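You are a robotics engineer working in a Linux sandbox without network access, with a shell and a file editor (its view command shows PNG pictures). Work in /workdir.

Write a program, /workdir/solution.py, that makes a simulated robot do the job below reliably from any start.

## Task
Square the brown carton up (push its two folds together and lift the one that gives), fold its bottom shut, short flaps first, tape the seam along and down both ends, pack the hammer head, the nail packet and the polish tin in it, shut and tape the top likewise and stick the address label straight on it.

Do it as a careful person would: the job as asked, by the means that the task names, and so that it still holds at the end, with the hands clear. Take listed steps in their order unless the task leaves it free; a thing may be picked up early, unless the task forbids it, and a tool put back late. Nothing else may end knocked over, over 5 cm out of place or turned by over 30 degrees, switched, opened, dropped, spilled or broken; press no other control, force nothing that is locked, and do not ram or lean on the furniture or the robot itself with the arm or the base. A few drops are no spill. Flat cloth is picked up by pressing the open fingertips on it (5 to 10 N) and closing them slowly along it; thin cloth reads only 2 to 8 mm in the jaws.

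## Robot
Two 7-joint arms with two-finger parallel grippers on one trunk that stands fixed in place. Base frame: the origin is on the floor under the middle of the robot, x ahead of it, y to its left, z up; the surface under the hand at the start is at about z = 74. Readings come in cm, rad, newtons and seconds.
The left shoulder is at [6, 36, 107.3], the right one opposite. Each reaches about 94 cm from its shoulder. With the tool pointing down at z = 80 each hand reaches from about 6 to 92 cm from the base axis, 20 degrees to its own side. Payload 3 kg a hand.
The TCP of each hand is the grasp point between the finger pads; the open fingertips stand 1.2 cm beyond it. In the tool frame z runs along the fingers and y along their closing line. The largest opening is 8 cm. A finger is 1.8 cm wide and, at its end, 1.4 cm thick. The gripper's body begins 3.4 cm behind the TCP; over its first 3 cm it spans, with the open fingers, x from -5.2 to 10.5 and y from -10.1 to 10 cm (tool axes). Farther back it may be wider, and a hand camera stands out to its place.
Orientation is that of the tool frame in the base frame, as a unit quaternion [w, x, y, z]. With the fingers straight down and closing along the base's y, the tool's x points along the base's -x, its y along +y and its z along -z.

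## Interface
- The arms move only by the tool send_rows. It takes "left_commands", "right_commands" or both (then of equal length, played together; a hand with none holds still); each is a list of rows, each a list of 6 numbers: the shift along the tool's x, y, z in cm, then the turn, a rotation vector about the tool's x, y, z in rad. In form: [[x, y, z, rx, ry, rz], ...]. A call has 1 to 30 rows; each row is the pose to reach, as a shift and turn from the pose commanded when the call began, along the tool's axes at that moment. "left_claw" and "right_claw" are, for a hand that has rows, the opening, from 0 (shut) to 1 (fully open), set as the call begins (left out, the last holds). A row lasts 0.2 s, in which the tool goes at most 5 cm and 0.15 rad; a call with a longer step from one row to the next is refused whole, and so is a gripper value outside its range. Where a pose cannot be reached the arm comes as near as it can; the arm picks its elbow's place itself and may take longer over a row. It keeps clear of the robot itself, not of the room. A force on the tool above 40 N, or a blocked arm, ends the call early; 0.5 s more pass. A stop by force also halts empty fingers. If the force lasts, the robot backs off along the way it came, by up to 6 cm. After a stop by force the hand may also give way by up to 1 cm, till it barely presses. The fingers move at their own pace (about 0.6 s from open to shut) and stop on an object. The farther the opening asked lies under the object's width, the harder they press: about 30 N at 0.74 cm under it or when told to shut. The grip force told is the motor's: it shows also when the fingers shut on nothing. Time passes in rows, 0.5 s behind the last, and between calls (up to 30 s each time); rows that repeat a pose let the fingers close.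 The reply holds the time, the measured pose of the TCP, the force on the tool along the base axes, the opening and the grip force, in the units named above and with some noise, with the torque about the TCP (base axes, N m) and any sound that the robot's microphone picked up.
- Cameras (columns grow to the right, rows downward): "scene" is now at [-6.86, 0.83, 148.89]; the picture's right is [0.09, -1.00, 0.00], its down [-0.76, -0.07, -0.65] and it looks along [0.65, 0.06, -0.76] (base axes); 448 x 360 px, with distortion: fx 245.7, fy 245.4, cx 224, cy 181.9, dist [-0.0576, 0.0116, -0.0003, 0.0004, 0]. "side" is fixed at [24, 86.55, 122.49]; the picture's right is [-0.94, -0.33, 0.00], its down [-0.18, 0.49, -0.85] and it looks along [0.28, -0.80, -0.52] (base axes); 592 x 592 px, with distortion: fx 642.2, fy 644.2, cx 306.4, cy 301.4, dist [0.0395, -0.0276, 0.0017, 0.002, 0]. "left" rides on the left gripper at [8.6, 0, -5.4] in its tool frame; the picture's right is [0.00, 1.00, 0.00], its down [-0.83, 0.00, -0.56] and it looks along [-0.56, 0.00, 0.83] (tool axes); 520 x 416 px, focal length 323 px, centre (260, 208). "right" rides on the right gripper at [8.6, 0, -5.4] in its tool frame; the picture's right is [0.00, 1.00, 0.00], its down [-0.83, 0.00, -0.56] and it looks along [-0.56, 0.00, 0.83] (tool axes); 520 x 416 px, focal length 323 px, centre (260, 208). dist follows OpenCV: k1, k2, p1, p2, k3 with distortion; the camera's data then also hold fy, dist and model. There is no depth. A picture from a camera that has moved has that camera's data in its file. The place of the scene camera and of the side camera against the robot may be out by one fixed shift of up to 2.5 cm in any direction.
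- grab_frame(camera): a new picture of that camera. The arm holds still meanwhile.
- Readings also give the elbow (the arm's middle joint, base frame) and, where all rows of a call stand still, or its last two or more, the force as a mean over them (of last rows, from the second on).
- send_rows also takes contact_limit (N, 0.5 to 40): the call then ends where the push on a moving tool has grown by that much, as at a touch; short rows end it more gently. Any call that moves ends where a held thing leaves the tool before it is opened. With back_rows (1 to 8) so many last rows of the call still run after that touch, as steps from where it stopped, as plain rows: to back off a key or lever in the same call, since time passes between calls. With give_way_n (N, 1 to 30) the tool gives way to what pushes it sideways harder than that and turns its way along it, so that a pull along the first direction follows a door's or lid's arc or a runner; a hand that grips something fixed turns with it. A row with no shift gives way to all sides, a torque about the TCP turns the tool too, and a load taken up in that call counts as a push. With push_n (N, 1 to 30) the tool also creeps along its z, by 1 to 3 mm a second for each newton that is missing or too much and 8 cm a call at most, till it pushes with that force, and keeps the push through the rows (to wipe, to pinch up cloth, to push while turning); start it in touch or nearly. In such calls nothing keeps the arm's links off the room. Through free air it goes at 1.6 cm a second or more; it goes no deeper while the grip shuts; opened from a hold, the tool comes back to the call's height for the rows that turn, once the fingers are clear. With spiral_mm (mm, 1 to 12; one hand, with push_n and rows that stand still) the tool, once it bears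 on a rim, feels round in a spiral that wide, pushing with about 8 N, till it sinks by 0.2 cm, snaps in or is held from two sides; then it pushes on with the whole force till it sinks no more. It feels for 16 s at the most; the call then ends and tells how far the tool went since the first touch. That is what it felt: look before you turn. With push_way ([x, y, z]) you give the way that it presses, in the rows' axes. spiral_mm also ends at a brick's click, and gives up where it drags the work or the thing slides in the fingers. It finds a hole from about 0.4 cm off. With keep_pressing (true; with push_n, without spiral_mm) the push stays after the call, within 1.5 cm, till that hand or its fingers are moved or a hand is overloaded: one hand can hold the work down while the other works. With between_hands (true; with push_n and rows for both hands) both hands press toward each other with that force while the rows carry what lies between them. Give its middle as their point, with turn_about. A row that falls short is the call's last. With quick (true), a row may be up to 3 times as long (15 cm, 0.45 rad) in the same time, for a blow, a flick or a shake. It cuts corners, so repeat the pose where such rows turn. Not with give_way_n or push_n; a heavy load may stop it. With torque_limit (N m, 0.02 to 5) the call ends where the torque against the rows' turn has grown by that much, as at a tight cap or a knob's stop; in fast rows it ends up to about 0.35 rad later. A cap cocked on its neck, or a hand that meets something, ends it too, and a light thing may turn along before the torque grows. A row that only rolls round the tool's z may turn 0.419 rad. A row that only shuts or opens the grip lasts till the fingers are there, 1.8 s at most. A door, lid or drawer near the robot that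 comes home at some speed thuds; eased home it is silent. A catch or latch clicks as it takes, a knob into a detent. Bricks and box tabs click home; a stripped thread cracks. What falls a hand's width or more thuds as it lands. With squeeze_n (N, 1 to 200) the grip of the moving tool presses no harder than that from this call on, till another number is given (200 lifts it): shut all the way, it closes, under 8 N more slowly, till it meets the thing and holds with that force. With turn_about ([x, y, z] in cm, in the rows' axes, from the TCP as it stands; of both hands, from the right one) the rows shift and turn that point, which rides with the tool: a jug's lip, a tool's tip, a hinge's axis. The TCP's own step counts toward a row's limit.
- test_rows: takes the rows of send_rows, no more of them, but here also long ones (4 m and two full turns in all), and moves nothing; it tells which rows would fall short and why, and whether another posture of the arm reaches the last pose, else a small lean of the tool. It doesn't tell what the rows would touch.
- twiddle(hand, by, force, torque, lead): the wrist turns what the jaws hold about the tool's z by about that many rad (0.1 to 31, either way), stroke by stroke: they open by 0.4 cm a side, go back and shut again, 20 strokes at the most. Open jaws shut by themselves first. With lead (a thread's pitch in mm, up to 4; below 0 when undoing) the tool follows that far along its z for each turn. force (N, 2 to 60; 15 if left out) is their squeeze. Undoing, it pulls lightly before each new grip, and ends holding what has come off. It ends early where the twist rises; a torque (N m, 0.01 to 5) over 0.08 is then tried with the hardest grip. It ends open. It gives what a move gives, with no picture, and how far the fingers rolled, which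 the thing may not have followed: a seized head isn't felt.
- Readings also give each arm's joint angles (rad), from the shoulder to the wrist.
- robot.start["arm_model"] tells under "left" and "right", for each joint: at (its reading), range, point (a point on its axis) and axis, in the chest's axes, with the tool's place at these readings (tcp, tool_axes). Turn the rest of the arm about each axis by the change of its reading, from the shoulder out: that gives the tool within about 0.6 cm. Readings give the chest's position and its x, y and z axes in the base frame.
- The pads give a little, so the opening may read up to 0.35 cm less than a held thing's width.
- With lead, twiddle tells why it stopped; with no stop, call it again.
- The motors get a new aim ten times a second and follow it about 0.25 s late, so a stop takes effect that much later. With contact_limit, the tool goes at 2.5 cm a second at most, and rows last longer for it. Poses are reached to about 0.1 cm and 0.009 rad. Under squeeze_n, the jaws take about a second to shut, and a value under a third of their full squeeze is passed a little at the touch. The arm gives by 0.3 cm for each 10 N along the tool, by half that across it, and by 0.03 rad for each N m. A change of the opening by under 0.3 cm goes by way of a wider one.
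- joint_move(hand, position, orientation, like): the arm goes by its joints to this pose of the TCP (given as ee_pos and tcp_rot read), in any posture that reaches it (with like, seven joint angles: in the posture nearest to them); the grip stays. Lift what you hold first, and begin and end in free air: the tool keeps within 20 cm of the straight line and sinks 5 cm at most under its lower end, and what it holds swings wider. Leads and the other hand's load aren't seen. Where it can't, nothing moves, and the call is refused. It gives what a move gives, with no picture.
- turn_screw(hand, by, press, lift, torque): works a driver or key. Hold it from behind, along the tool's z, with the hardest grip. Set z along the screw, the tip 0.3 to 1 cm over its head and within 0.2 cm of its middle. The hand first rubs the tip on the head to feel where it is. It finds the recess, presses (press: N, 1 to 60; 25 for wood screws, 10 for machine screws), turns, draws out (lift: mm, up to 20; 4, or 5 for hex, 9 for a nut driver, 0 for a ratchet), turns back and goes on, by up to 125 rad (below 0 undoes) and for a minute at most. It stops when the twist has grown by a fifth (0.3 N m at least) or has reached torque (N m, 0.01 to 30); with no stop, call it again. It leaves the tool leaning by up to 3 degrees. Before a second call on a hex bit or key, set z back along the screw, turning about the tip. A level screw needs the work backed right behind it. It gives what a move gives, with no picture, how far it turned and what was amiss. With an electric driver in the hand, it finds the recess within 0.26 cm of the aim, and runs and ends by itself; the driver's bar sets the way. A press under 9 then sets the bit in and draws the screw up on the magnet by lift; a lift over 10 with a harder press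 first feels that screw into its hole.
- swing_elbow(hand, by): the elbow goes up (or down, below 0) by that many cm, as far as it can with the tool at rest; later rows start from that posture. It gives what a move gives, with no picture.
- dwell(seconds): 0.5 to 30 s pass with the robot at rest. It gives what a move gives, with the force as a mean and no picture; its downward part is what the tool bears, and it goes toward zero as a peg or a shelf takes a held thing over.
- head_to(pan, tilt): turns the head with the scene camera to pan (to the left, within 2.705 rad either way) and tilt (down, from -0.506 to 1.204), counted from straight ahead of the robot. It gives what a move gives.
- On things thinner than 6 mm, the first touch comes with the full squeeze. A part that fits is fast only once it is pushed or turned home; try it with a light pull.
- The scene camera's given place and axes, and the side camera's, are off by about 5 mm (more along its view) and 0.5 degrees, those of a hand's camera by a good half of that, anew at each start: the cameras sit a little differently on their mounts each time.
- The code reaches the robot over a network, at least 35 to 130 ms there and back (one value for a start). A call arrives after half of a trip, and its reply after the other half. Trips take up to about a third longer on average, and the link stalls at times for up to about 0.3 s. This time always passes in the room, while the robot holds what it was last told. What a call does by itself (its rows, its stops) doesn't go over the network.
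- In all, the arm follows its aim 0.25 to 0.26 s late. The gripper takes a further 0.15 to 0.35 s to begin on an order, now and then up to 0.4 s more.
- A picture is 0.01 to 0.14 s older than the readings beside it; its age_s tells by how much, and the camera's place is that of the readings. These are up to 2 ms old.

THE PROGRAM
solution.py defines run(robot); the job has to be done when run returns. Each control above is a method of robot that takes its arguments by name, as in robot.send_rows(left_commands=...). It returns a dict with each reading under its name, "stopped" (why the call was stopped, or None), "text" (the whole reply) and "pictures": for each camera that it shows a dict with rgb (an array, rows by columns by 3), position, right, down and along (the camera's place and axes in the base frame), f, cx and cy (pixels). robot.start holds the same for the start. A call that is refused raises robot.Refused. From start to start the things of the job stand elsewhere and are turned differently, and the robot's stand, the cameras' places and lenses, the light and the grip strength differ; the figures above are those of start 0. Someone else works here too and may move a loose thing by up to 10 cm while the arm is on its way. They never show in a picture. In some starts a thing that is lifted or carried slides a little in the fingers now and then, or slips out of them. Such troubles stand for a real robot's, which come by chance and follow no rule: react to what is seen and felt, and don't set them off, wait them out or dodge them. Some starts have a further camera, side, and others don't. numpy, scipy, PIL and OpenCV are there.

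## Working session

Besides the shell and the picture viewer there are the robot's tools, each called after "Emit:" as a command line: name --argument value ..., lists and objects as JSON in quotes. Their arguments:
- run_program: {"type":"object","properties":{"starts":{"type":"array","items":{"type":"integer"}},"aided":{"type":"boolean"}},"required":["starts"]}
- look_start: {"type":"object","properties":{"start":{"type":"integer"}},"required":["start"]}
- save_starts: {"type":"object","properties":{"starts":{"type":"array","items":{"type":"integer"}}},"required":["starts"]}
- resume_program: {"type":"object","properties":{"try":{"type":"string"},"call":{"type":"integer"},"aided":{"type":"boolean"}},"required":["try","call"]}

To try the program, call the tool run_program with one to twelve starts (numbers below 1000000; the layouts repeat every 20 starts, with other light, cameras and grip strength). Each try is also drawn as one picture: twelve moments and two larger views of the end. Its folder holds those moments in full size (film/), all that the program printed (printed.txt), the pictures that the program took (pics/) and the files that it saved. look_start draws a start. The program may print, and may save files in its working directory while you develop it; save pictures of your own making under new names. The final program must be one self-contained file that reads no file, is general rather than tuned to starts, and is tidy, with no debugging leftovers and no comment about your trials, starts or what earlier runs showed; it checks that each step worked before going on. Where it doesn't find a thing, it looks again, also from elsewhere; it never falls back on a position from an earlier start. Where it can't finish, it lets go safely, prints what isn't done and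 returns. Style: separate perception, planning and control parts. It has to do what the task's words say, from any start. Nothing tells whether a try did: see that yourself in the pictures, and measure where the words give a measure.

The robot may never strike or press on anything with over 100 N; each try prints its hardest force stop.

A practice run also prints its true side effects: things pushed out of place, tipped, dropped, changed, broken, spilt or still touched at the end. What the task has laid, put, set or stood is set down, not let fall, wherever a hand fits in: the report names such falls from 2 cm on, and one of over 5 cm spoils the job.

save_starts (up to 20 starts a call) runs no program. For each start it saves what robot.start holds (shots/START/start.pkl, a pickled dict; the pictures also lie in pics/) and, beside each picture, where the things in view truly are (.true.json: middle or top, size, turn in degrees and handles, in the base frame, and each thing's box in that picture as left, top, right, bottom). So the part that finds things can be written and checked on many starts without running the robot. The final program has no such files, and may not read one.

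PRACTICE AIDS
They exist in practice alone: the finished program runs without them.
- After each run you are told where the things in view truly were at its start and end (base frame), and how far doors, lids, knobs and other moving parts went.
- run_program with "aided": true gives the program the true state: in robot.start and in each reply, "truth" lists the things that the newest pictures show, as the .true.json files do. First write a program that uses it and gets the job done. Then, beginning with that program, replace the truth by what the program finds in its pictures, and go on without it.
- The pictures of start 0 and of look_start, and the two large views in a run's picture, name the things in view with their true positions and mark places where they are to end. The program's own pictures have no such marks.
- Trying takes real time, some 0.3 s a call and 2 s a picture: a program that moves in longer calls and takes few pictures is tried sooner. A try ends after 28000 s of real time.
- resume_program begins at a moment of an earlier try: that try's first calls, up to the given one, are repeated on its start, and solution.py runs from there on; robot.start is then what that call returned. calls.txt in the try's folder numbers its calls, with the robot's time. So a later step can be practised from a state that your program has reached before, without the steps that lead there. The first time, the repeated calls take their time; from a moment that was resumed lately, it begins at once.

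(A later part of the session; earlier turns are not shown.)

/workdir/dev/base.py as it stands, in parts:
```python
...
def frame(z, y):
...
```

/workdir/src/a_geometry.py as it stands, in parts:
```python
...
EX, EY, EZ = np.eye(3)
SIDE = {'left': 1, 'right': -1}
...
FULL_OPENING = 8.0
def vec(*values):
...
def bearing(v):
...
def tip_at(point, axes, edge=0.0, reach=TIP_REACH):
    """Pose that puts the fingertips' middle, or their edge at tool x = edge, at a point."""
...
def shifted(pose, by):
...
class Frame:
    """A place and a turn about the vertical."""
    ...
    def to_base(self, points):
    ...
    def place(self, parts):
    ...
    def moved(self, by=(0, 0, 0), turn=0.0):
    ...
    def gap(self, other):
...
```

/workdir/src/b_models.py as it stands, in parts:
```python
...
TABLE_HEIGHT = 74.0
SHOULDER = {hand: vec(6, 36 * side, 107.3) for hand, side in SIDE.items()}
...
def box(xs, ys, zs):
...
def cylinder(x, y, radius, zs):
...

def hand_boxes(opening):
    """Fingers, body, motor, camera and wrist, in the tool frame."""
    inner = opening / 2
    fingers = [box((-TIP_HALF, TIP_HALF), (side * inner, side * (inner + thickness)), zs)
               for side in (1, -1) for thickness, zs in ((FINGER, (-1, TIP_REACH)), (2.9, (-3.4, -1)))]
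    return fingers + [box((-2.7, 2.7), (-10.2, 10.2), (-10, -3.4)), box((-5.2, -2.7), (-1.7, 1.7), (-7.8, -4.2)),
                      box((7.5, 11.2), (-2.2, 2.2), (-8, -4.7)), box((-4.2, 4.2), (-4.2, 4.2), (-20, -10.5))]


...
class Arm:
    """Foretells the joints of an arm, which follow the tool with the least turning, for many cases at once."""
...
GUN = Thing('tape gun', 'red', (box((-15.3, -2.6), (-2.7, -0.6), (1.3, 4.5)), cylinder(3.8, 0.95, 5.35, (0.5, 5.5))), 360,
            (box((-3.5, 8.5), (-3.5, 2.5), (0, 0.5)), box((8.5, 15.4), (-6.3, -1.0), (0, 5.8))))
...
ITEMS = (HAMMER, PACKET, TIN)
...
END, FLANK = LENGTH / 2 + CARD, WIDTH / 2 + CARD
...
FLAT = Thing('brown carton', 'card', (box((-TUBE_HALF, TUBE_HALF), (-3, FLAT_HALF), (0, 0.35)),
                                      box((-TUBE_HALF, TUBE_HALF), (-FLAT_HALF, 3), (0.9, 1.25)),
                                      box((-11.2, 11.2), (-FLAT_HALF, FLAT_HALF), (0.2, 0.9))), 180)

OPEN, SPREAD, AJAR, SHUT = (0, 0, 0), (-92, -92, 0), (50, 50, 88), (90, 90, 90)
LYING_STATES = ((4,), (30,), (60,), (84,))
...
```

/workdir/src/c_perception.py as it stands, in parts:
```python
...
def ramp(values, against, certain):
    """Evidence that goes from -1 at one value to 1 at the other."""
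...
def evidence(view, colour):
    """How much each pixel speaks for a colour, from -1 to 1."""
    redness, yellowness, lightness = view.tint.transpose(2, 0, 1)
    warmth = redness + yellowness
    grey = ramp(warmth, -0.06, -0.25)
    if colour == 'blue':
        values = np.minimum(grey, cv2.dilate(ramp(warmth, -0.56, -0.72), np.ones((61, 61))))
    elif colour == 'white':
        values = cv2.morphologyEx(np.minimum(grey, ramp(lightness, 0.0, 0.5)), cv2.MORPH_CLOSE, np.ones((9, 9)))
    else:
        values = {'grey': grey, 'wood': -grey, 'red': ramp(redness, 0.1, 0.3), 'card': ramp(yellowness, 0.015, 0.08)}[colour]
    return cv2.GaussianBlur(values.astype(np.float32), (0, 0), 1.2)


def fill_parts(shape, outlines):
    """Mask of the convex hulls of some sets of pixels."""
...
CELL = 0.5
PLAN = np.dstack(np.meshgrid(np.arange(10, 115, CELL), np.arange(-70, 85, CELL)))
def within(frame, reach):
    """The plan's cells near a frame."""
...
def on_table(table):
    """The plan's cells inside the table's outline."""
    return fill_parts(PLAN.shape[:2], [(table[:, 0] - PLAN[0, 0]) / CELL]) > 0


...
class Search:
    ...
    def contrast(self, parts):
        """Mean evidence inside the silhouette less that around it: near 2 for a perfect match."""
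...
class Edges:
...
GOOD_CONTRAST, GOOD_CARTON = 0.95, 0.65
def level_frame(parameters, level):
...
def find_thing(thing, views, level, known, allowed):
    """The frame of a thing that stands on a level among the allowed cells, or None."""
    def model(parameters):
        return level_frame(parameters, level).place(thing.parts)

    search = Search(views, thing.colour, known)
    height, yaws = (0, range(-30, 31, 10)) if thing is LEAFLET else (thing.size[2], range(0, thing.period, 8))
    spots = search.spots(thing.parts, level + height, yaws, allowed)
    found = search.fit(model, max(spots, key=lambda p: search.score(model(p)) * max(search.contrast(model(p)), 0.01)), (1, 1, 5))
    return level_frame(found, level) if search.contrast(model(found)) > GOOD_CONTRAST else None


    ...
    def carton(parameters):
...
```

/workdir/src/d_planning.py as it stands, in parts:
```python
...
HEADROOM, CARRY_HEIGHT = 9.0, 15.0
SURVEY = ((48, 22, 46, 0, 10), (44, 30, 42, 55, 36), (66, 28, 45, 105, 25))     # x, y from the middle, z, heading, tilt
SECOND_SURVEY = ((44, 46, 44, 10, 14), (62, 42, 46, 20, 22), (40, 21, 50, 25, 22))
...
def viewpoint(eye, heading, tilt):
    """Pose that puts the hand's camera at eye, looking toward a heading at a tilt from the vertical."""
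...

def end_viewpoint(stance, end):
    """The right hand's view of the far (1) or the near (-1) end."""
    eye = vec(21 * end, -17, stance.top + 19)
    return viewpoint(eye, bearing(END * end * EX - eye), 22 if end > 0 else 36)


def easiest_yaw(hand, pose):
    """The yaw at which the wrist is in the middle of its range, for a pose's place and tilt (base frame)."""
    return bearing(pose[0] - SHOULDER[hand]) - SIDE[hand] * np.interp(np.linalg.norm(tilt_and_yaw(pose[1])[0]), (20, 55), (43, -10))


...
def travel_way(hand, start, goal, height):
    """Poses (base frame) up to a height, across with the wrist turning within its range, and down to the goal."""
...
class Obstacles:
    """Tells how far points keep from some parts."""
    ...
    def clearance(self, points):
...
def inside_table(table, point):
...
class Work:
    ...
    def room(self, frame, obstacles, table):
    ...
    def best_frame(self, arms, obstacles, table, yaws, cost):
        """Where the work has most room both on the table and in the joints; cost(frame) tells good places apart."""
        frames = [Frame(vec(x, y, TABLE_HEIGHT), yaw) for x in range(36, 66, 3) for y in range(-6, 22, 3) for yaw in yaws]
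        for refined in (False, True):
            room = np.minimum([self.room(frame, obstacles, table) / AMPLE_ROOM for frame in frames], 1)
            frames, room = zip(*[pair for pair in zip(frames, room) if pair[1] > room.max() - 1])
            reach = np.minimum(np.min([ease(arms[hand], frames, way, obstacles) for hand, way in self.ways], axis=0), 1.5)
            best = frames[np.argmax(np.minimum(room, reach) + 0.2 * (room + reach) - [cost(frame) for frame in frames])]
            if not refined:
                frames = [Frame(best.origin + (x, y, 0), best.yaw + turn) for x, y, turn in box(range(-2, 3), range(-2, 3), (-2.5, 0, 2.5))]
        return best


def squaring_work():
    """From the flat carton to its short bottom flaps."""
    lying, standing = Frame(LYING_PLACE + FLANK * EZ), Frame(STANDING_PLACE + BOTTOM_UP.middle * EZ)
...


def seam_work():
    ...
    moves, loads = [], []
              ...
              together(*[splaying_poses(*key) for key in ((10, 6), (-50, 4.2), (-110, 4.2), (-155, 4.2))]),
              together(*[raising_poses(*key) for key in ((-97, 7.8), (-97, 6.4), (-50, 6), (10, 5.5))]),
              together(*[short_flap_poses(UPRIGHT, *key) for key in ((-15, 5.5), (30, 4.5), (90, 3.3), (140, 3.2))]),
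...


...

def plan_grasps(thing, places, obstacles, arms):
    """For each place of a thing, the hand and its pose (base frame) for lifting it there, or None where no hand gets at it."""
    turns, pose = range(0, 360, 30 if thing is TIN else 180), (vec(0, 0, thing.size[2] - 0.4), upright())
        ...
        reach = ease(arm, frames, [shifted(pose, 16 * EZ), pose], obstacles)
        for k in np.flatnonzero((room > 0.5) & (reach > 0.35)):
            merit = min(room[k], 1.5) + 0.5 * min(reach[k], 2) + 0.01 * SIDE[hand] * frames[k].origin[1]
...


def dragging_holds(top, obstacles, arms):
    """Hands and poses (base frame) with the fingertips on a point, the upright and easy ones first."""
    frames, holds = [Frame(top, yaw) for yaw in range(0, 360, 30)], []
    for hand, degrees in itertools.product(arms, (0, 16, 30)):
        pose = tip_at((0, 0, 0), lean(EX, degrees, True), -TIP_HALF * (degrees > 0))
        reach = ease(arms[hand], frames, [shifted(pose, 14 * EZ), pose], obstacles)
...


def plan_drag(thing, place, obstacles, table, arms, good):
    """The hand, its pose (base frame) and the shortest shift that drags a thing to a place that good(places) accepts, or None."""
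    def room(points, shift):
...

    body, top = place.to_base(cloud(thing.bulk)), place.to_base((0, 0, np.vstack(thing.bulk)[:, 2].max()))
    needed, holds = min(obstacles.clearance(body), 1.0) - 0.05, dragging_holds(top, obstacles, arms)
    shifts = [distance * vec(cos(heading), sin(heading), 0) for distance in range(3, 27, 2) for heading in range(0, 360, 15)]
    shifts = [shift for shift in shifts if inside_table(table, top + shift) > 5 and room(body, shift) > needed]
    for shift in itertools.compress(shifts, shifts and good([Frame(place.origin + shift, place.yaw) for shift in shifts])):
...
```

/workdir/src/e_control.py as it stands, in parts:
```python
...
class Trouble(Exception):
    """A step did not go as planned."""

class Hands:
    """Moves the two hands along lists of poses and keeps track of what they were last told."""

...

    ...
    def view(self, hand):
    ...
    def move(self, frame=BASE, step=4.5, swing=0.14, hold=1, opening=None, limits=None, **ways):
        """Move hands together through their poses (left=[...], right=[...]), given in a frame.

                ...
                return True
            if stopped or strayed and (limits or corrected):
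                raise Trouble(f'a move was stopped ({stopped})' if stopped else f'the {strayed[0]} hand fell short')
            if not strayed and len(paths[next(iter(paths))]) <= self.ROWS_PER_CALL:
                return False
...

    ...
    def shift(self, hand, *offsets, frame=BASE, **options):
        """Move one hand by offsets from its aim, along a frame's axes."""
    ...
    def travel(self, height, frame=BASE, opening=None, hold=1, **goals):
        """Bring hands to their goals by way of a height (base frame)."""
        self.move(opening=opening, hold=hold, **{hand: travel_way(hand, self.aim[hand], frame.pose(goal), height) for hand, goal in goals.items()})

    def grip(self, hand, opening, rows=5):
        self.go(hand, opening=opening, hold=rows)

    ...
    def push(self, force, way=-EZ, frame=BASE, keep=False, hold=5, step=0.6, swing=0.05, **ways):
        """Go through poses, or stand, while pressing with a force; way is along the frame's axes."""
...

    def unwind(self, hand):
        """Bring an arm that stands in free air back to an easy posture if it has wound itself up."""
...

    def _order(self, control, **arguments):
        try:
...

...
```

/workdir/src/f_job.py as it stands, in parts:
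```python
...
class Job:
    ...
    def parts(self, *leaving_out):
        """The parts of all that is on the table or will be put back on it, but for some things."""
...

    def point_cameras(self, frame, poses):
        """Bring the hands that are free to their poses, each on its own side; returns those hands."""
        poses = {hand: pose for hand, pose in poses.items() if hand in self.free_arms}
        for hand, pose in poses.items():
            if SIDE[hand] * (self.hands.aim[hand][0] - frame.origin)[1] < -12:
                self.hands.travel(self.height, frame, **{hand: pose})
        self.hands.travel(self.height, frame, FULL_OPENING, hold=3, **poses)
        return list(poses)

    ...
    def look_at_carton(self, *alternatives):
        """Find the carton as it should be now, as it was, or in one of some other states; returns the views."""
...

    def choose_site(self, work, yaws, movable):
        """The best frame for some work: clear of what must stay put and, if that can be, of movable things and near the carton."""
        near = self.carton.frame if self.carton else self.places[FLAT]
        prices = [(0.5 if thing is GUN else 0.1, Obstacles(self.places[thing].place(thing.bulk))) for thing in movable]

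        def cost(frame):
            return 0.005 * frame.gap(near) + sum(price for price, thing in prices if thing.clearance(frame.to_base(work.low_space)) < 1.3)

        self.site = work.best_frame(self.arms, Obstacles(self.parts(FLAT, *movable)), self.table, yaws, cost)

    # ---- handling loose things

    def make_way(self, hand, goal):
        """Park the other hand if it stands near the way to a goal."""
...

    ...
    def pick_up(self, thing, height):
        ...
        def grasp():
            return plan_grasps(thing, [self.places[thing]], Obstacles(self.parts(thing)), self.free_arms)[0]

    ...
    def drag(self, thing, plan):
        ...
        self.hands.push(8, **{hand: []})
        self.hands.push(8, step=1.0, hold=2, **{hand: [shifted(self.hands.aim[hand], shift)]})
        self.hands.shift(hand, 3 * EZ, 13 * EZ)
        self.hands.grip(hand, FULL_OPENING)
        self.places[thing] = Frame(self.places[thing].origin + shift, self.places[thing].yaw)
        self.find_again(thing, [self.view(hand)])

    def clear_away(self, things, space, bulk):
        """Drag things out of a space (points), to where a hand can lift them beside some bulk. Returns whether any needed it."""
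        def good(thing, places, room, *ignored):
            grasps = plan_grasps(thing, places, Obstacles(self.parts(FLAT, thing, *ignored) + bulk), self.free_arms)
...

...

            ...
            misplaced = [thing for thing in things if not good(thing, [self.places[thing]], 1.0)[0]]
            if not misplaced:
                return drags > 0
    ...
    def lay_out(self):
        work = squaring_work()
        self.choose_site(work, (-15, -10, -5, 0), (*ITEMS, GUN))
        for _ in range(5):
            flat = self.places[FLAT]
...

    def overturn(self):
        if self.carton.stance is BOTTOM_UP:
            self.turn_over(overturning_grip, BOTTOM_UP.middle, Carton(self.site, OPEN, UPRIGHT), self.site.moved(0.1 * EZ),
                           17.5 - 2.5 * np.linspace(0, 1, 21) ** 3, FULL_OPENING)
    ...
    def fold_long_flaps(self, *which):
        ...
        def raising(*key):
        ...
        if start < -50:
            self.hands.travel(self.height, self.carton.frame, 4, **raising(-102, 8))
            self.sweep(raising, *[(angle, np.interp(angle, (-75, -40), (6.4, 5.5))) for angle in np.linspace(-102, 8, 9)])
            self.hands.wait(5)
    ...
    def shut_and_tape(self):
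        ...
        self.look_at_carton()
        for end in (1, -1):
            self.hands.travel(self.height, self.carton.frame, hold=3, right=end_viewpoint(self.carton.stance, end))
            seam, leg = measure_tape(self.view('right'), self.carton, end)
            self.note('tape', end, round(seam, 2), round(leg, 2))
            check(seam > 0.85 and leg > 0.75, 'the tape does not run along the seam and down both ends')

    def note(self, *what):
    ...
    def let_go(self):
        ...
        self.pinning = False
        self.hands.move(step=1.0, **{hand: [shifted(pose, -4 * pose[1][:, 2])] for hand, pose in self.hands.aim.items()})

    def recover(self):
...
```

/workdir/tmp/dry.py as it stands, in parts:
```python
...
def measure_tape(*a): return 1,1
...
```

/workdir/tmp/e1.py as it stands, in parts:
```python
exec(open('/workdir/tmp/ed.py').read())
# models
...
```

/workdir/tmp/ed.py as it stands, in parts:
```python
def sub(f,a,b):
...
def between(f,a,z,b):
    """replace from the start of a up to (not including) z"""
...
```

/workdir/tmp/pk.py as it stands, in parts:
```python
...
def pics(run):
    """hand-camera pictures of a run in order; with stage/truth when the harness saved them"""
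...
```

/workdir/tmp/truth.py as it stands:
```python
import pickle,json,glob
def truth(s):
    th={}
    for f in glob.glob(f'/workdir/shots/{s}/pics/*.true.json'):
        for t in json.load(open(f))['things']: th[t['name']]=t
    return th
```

```bash
cd /workdir && grep -h 'carton (' runs/05[457]_*/log.txt | grep -E '\[ *-[0-9.]+ +-[0-9.]+' | sed -E 's/.*\) (\[[^]]*\]) true [^ ]* /\1 /' | sed -E 's/(bbf|bw|fbf|lbf|rbf|lw|rw)=[-0-9]+ ?//g' | head -40; cat > tmp/j1.py <<'EOF'
exec(open('tmp/lib.py').read())
import pk
P=pics('057_start32')[:16]
print([(p.get('call'),p['cam']) for p in P])
ims=[p['rgb'] for p in P[:14]]
from PIL import Image
W,H=520,416
M=np.zeros((H*3,W*4,3),np.uint8)
for i,im in enumerate(ims[:12]): M[i//4*H:(i//4+1)*H,i%4*W:(i%4+1)*W]=im[:H,:W]
Image.fromarray(M).resize((1560,936)).save('tmp/m.png')
EOF
python tmp/j1.py; cat tmp/pk.py
```

```text
[-96. -92.   0.] btf=-96 ftf=-95 ltf=0 rtf=-0 
[-102.  -94.    0.] btf=-96 ftf=-95 ltf=0 rtf=-0 
[-102.  -94.    0.] btf=-96 ftf=-95 ltf=0 rtf=-0 
[-103.  -95.   -0.] btf=-96 ftf=-95 ltf=0 rtf=-0 
[-96. -94.  84.] btf=-96 ftf=-95 ltf=82 rtf=81 
[-95. -94.  -0.] btf=-96 ftf=-94 ltf=0 rtf=0 
[-95. -98.  -0.] btf=-96 ftf=-94 ltf=0 rtf=0 
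[ -95. -100.    0.] btf=-96 ftf=-94 ltf=0 rtf=0 
[ -95. -100.    0.] btf=-96 ftf=-94 ltf=0 rtf=0 
[ -95. -100.   89.] btf=-96 ftf=-94 ltf=82 rtf=81 
[-96. -95.   1.] btf=-96 ftf=-95 ltf=0 rtf=0 
[-96. -95.   1.] btf=-96 ftf=-95 ltf=0 rtf=0 
[-95. -94.   1.] btf=-96 ftf=-95 ltf=0 rtf=0 
[-95. -95.   1.] btf=-96 ftf=-95 ltf=0 rtf=0 
[-95. -94.  84.] btf=-96 ftf=-95 ltf=82 rtf=81 
[-95. -96.  -1.] btf=-96 ftf=-96 ltf=0 rtf=-0 
[-95. -96.  -0.] btf=-95 ftf=-96 ltf=0 rtf=-0 
[-96. -96.  -0.] btf=-95 ftf=-96 ltf=0 rtf=-0 
[-95. -96.  -1.] btf=-95 ftf=-96 ltf=0 rtf=-0 
[-94. -96.  85.] btf=-95 ftf=-96 ltf=82 rtf=81 
[-94. -94.  -0.] btf=-95 ftf=-95 ltf=0 rtf=0 
[-94. -94.  -1.] btf=-95 ftf=-95 ltf=0 rtf=0 
[-94. -99.  -1.] btf=-95 ftf=-95 ltf=0 rtf=0 
[-94. -99.  -1.] btf=-95 ftf=-95 ltf=0 rtf=0 
[ -94. -100.   83.] btf=-95 ftf=-95 ltf=79 rtf=81 
[-98. -94.  82.] btf=-95 ftf=-95 ltf=79 rtf=81 
[-96. -95.   1.] btf=-97 ftf=-94 ltf=0 rtf=-0 
[-96. -95.   1.] btf=-97 ftf=-94 ltf=0 rtf=-0 
[-96. -95.   1.] btf=-97 ftf=-94 ltf=0 rtf=-0 
[ -96. -100.    0.] btf=-97 ftf=-94 ltf=0 rtf=-0 
[ -96. -100.    1.] btf=-97 ftf=-94 ltf=0 rtf=-0 
[-96. -94.  86.] btf=-97 ftf=-94 ltf=83 rtf=81 
[-94. -94.  -0.] btf=-94 ftf=-96 ltf=0 rtf=-0 
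[-95. -95.   2.] btf=-94 ftf=-95 ltf=0 rtf=-0 
[-95. -94.   1.] btf=-94 ftf=-95 ltf=0 rtf=-0 
[-94. -94.   1.] btf=-94 ftf=-95 ltf=0 rtf=-0 
[-93. -94.  85.] btf=-94 ftf=-95 ltf=82 rtf=81 
[-94. -95.   0.] btf=-94 ftf=-95 ltf=0 rtf=0 
[-94. -95.  -0.] btf=-94 ftf=-95 ltf=0 rtf=0 
[-94. -95.  -0.] btf=-94 ftf=-95 ltf=0 rtf=0 
[(None, 'left'), (None, 'right'), (2, 'left'), (3, 'right'), (5, 'left'), (6, 'right'), (8, 'left'), (9, 'right'), (11, 'left'), (12, 'right'), (14, 'left'), (15, 'right'), (17, 'left'), (18, 'right'), (20, 'left'), (26, 'left')]
import pickle,glob,cv2,numpy as np,sys,json,os
def load(f):
    d=json.load(open(f[:-4]+'.json')); d={k:np.array(v) if isinstance(v,list) else v for k,v in d.items()}; d['rgb']=cv2.imread(f)[...,::-1].copy(); d['name']=f; d['cam']=f[:-4].split('_')[-1]; return d
def pics(run):
    """hand-camera pictures of a run in order; with stage/truth when the harness saved them"""
    r=glob.glob('/workdir/runs/%s*'%run)[0]
    P=[load(f) for f in sorted(glob.glob(r+'/pics/*.png'),key=lambda f:(int(f.split('/')[-1].split('_')[0]),f)) if 'left' in f or 'right' in f]
    if os.path.exists(r+'/shots.pkl'):
        M=pickle.load(open(r+'/shots.pkl','rb'))
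        for p,m in zip(P[::-1],M[::-1]): p.update(m)
    return P
def mont(ims,cols,sc=1,names=None,out='/workdir/tmp/m.png'):
    h=max(i.shape[0] for i in ims); w=max(i.shape[1] for i in ims); T=[]
    for k,i in enumerate(ims):
        t=np.zeros((h,w,3),np.uint8); t[:i.shape[0],:i.shape[1]]=i[...,::-1] if i.ndim==3 else i[...,None]
        t=cv2.resize(t,None,fx=sc,fy=sc,interpolation=cv2.INTER_CUBIC if sc>1 else cv2.INTER_AREA)
        if names: cv2.putText(t,names[k],(3,14),0,0.45,(0,255,255),1)
        T.append(t)
    while len(T)%cols: T.append(T[0]*0)
    cv2.imwrite(out,np.vstack([np.hstack(T[i:i+cols]) for i in range(0,len(T),cols)]))
def show(P,cols,sc): mont([p['rgb'] for p in P],cols,sc,['%s %s %s'%(p['name'].split('/')[-3][:3],p.get('call',p['name'].split('/')[-1][:-4]),p.get('stage','')) for p in P])
```

View /workdir/tmp/m.png

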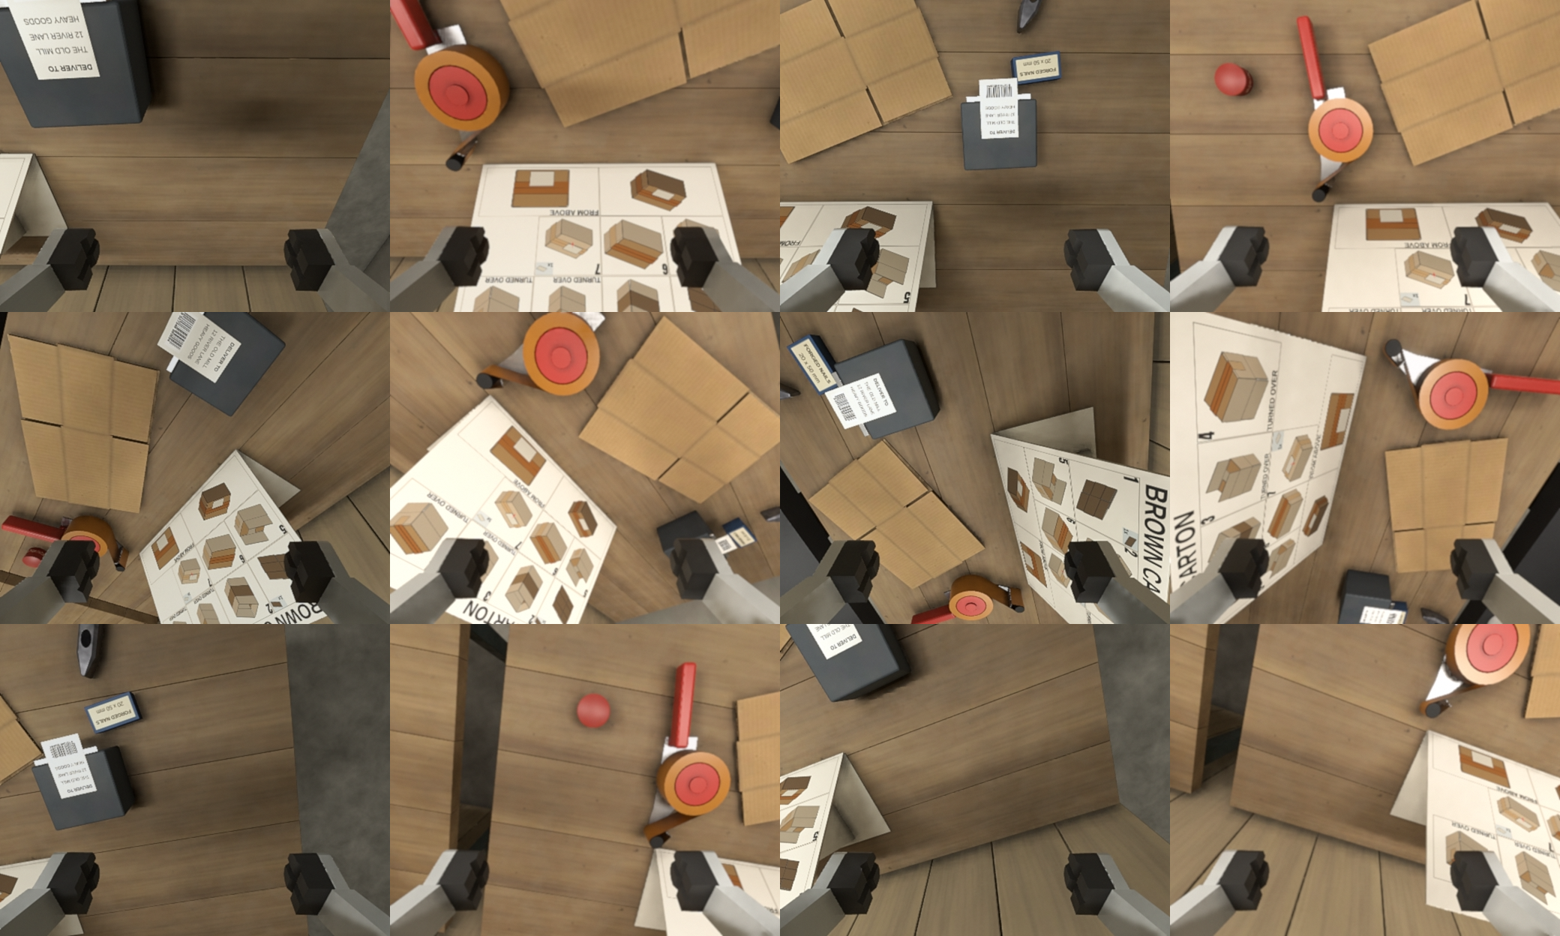

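```bash
cd /workdir && cat > tmp/e58.py <<'EOF'
exec(open('/workdir/tmp/ed.py').read())
# models
sub('b',"""def hand_boxes(opening):""","""PEDESTALS = [cylinder(*shoulder[:2], 16, (TABLE_HEIGHT, shoulder[2] + 15)) for shoulder in SHOULDER.values()]


def hand_boxes(opening):""")
sub('b',"(-92, -92, 0)","(-95, -95, 0)")
# perception
sub('c','''    """The plan's cells inside the table's outline."""
    return fill_parts(PLAN.shape[:2], [(table[:, 0] - PLAN[0, 0]) / CELL]) > 0''','''    """The plan's cells well inside the table's outline."""
    return cv2.erode(fill_parts(PLAN.shape[:2], [(table[:, 0] - PLAN[0, 0]) / CELL]), np.ones((9, 9))) > 0''')
sub('c',"""    return level_frame(found, level) if search.contrast(model(found)) > GOOD_CONTRAST else None""",
"""    frame = level_frame(found, level)
    return frame if search.contrast(model(found)) > GOOD_CONTRAST and np.any(allowed & within(frame, CELL)) else None""")
sub('c',"""        values = {'grey': grey, 'wood': -grey, 'red'""","""        values = {'grey': grey, 'wood': np.minimum(-grey, ramp(lightness, -1.2, -0.8)),
                  'red'""")
# planning
sub('d',"SURVEY = ((48, 22, 46, 0, 10), (44, 30, 42, 55, 36), (66, 28, 45, 105, 25))     # x, y from the middle, z, heading, tilt",
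"# Viewpoints for both hands: x, y from the middle, z, heading, tilt.\nSURVEY = ((42, 26, 46, 0, 0), (48, 22, 46, 0, 12), (44, 30, 42, 55, 36), (66, 28, 45, 105, 25))")
between('d','def end_viewpoint(','def easiest_yaw','''def end_viewpoints(stance):
    """The left hand's view of the far end and the right hand's view of the near end."""
    eyes = {hand: vec(21 * side, 17 * side, stance.top + 19) for hand, side in SIDE.items()}
    return {hand: viewpoint(eyes[hand], bearing(END * SIDE[hand] * EX - eyes[hand]), tilt) for hand, tilt in (('left', 22), ('right', 36))}


''')
sub('d',"((-97, 7.8), (-97, 6.4), (-50, 6), (10, 5.5))","((SPREAD[0], 8), (SPREAD[0], 6.4), (-50, 6), (10, 5.5))")
sub('d','''        """Where the work has most room both on the table and in the joints; cost(frame) tells good places apart."""''',
'''        """Where the work has most room both on the table and in the joints, and that room (1 is ample); cost(frame) tells good places apart."""''')
between('d','            best = frames[np.argmax(np.minimum(room, reach)','def squaring_work','''            k = np.argmax(np.minimum(room, reach) + 0.2 * (room + reach) - [cost(frame) for frame in frames])
            if refined:
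                return frames[k], min(room[k], reach[k])
            frames = [Frame(frames[k].origin + (x, y, 0), frames[k].yaw + turn) for x, y, turn in box(range(-2, 3), range(-2, 3), (-2.5, 0, 2.5))]


''')
sub('d','''def plan_grasps(thing, places, obstacles, arms):
    """For each place of a thing, the hand and its pose (base frame) for lifting it there, or None where no hand gets at it."""''',
'''def plan_grasps(thing, places, obstacles, arms, spare=0.0):
    """For each place of a thing, the hand and its pose (base frame) for lifting it there with room to spare (cm), or None."""''')
sub('d',"np.flatnonzero((room > 0.5) & (reach > 0.35))","np.flatnonzero((room > 0.5 + spare) & (reach > 0.35 + 0.3 * spare))")
between('d','def dragging_holds','        pose = tip_at((0, 0, 0)','''def dragging_holds(thing, top, obstacles, arms):
    """Hands and poses (base frame) with the fingertips on a thing's top (a frame), the upright and easy ones first."""
    turns, leans, holds = range(0, 360, 30), (0, 16, 30), []
    if thing is GUN:
        turns, leans, arms = (0,), (0,), {'right': arms['right']}
    frames = [top.moved(turn=turn) for turn in turns]
    for hand, degrees in itertools.product(arms, leans):
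''')
sub('d',"place.to_base((0, 0, np.vstack(thing.bulk)[:, 2].max()))","place.moved((0, 0, np.vstack(thing.bulk)[:, 2].max()))")
sub('d',"dragging_holds(top, obstacles, arms)\n","dragging_holds(thing, top, obstacles, arms)\n")
sub('d',"inside_table(table, top + shift)","inside_table(table, place.origin + shift)")
# control
sub('e','''class Hands:''','''class Short(Trouble):
    """An arm could not reach a pose."""


class Hands:''')
sub('e','''            if stopped or strayed and (limits or corrected):
                raise Trouble(f'a move was stopped ({stopped})' if stopped else f'the {strayed[0]} hand fell short')
''','''            if stopped:
                raise Trouble(f'a move was stopped ({stopped})')
            if strayed and (limits or corrected):
                raise Short('an arm fell short')
''')
between('e','''        """Bring hands to their goals by way of a height''','    def grip','''        """Bring hands to their goals by way of a height (base frame). Arms that get stuck up there go on by their joints."""
        ways = {hand: travel_way(hand, self.aim[hand], frame.pose(goal), height) for hand, goal in goals.items()}
        try:
            self.move(opening=opening, hold=hold, **ways)
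        except Short:
            if min(self.aim[hand][0][2] for hand in ways) < height - 4:
                raise
            for hand, way in ways.items():
                self.swing(hand, way[-2])
            self.move(hold=hold, **{hand: way[-2:] for hand, way in ways.items()})

''')
between('e','    def unwind','    def _order','''    def swing(self, hand, pose):
        """Take an arm through free air to a pose in an easy posture, if it can get there."""
        x, y, z, w = Rotation.from_matrix(pose[1]).as_quat().tolist()
        with contextlib.suppress(Trouble):
            self._order('joint_move', hand=hand, position=pose[0].tolist(), orientation=[w, x, y, z], like=Arm.EASY.tolist())
        self.aim[hand] = self.pose(hand)

    def unwind(self, hand):
        """Bring an arm that stands in free air back to an easy posture if it has wound itself up."""
        if np.abs(vec(*self.reading[hand + '_joint angles'])[[2, 4]]).max() > 0.5:
            self.swing(hand, self.aim[hand])

''')
# job
sub('f','''    def point_cameras(self, frame, poses):
        """Bring the hands that are free to their poses, each on its own side; returns those hands."""
        poses = {hand: pose for hand, pose in poses.items() if hand in self.free_arms}
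        for hand, pose in poses.items():
            if SIDE[hand] * (self.hands.aim[hand][0] - frame.origin)[1] < -12:
                self.hands.travel(self.height, frame, **{hand: pose})
        self.hands.travel(self.height, frame, FULL_OPENING, hold=3, **poses)
''','''    def obstacles(self, *leaving_out, also=()):
        return Obstacles([*self.parts(*leaving_out), *PEDESTALS, *also])

    def point_cameras(self, frame, poses):
        """Bring the hands that are free as near to their poses as they can get, each on its own side; returns those hands."""
        poses = {hand: pose for hand, pose in poses.items() if hand in self.free_arms}
        for hand, pose in poses.items():
            if SIDE[hand] * (self.hands.aim[hand][0] - frame.origin)[1] < -12:
                self.hands.travel(self.height, frame, **{hand: pose})
        with contextlib.suppress(Short):
            self.hands.travel(self.height, frame, FULL_OPENING, hold=3, **poses)
''')
between('f','    def choose_site','    # ---- handling loose','''    def choose_site(self, work, yaws, movable):
        """Choose the best frame for some work: clear of what must stay put and, if that can be, of movable things and near
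        the carton. Returns its room (1 is ample)."""
        near = self.carton.frame if self.carton else self.places[FLAT]
        loose = [Obstacles(self.places[thing].place(thing.bulk)) for thing in movable]

        def cost(frame):
            return 0.005 * frame.gap(near) + 0.1 * sum(thing.clearance(frame.to_base(work.low_space)) < 1.3 for thing in loose)

        self.site, room = work.best_frame(self.arms, Obstacles(self.parts(FLAT, *movable)), self.table, yaws, cost)
        return room

''')
sub('f',"[self.places[thing]], Obstacles(self.parts(thing)), self.free_arms)[0]","[self.places[thing]], self.obstacles(thing), self.free_arms)[0]")
sub('f','''        self.hands.push(8, step=1.0, hold=2, **{hand: [shifted(self.hands.aim[hand], shift)]})
        self.hands.shift(hand, 3 * EZ, 13 * EZ)
        self.hands.grip(hand, FULL_OPENING)
        self.places[thing] = Frame(self.places[thing].origin + shift, self.places[thing].yaw)
''','''        with contextlib.suppress(Trouble):     # the look that follows tells how far the thing came
            self.hands.push(8, step=1.0, hold=2, **{hand: [shifted(self.hands.aim[hand], shift)]})
        self.places[thing] = Frame(self.places[thing].origin + (self.hands.aim[hand][0] - pose[0]) * (1, 1, 0), self.places[thing].yaw)
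        self.hands.shift(hand, 3 * EZ, (15 if thing is GUN else 13) * EZ)
        self.hands.grip(hand, FULL_OPENING)
''')
between('f','        def good(thing, places, room','            if not misplaced','''        def good(thing, places, spare, *ignored):
            grasps = plan_grasps(thing, places, self.obstacles(FLAT, thing, *ignored, also=bulk), self.free_arms, spare)
            return [grasp and Obstacles(place.place(thing.bulk)).clearance(space) > 1 + 1.5 * spare for place, grasp in zip(places, grasps)]

        def plan(thing, *ignored):
            plans = (plan_drag(thing, self.places[thing], self.obstacles(thing, *ignored), self.table, self.free_arms,
                               lambda places: good(thing, places, spare, *ignored)) for spare in (0.9, 0.3))
            return next(filter(None, plans), None)

        for drags in range(9):
            misplaced = [thing for thing in things if not good(thing, [self.places[thing]], 0)[0]]
''')
sub('f','''        work = squaring_work()
        self.choose_site(work, (-15, -10, -5, 0), (*ITEMS, GUN))
''','''        """Slide the flat carton to a site with room for opening it, after clearing the way there."""
        work, yaws = squaring_work(), (-15, -10, -5, 0)
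        if self.choose_site(work, yaws, ITEMS) < 0.45:
            self.choose_site(work, yaws, (*ITEMS, GUN))
''')
sub('f','''    def overturn(self):
''','''    def overturn(self):
        self.look_at_carton()
''')
sub('f',"raising(-102, 8))","raising(SPREAD[0], 8))")
sub('f',"np.linspace(-102, 8, 9)","np.linspace(SPREAD[0], 8, 9)")
sub('f','''        for end in (1, -1):
            self.hands.travel(self.height, self.carton.frame, hold=3, right=end_viewpoint(self.carton.stance, end))
            seam, leg = measure_tape(self.view('right'), self.carton, end)
            self.note('tape', end, round(seam, 2), round(leg, 2))
''','''        for hand in self.point_cameras(self.carton.frame, end_viewpoints(self.carton.stance)):
            seam, leg = measure_tape(self.view(hand), self.carton, SIDE[hand])
            self.note('tape', hand, round(seam, 2), round(leg, 2))
''')
sub('f','''        self.hands.move(step=1.0, **{hand: [shifted(pose, -4 * pose[1][:, 2])] for hand, pose in self.hands.aim.items()})
''','''        with contextlib.suppress(Short):
            self.hands.move(step=1.0, **{hand: [shifted(pose, -4 * pose[1][:, 2])] for hand, pose in self.hands.aim.items()})
''')
EOF
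python tmp/e58.py && python build.py dev last=0 && grep -n "def swing" -B2 -A12 src/e_control.py | head -30
```

```text
111-        self.move(frame, step, swing, hold, limits={**limits, 'keep_pressing': True} if keep else limits, **ways)
112-
113:    def swing(self, hand, pose):
114-        """Take an arm through free air to a pose in an easy posture, if it can get there."""
115-        x, y, z, w = Rotation.from_matrix(pose[1]).as_quat().tolist()
116-        with contextlib.suppress(Trouble):
117-            self._order('joint_move', hand=hand, position=pose[0].tolist(), orientation=[w, x, y, z], like=Arm.EASY.tolist())
118-        self.aim[hand] = self.pose(hand)
119-
120-    def unwind(self, hand):
121-        """Bring an arm that stands in free air back to an easy posture if it has wound itself up."""
122-        if np.abs(vec(*self.reading[hand + '_joint angles'])[[2, 4]]).max() > 0.5:
123-            self.swing(hand, self.aim[hand])
124-
125-    def _order(self, control, **arguments):
```

```bash
cd /workdir && sed -i 's/def swing(self, hand, pose)/def go_by_joints(self, hand, pose)/; s/self\.swing(/self.go_by_joints(/' src/e_control.py && python build.py dev last=0
(python tmp/dry.py 0 1 2 3 4 5 6 7 8 9 > tmp/dryA.txt 2>&1 &) ; (python tmp/dry.py 12 13 10 11 14 15 16 17 18 19 > tmp/dryB.txt 2>&1 &)
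```

```text
(no output)
```

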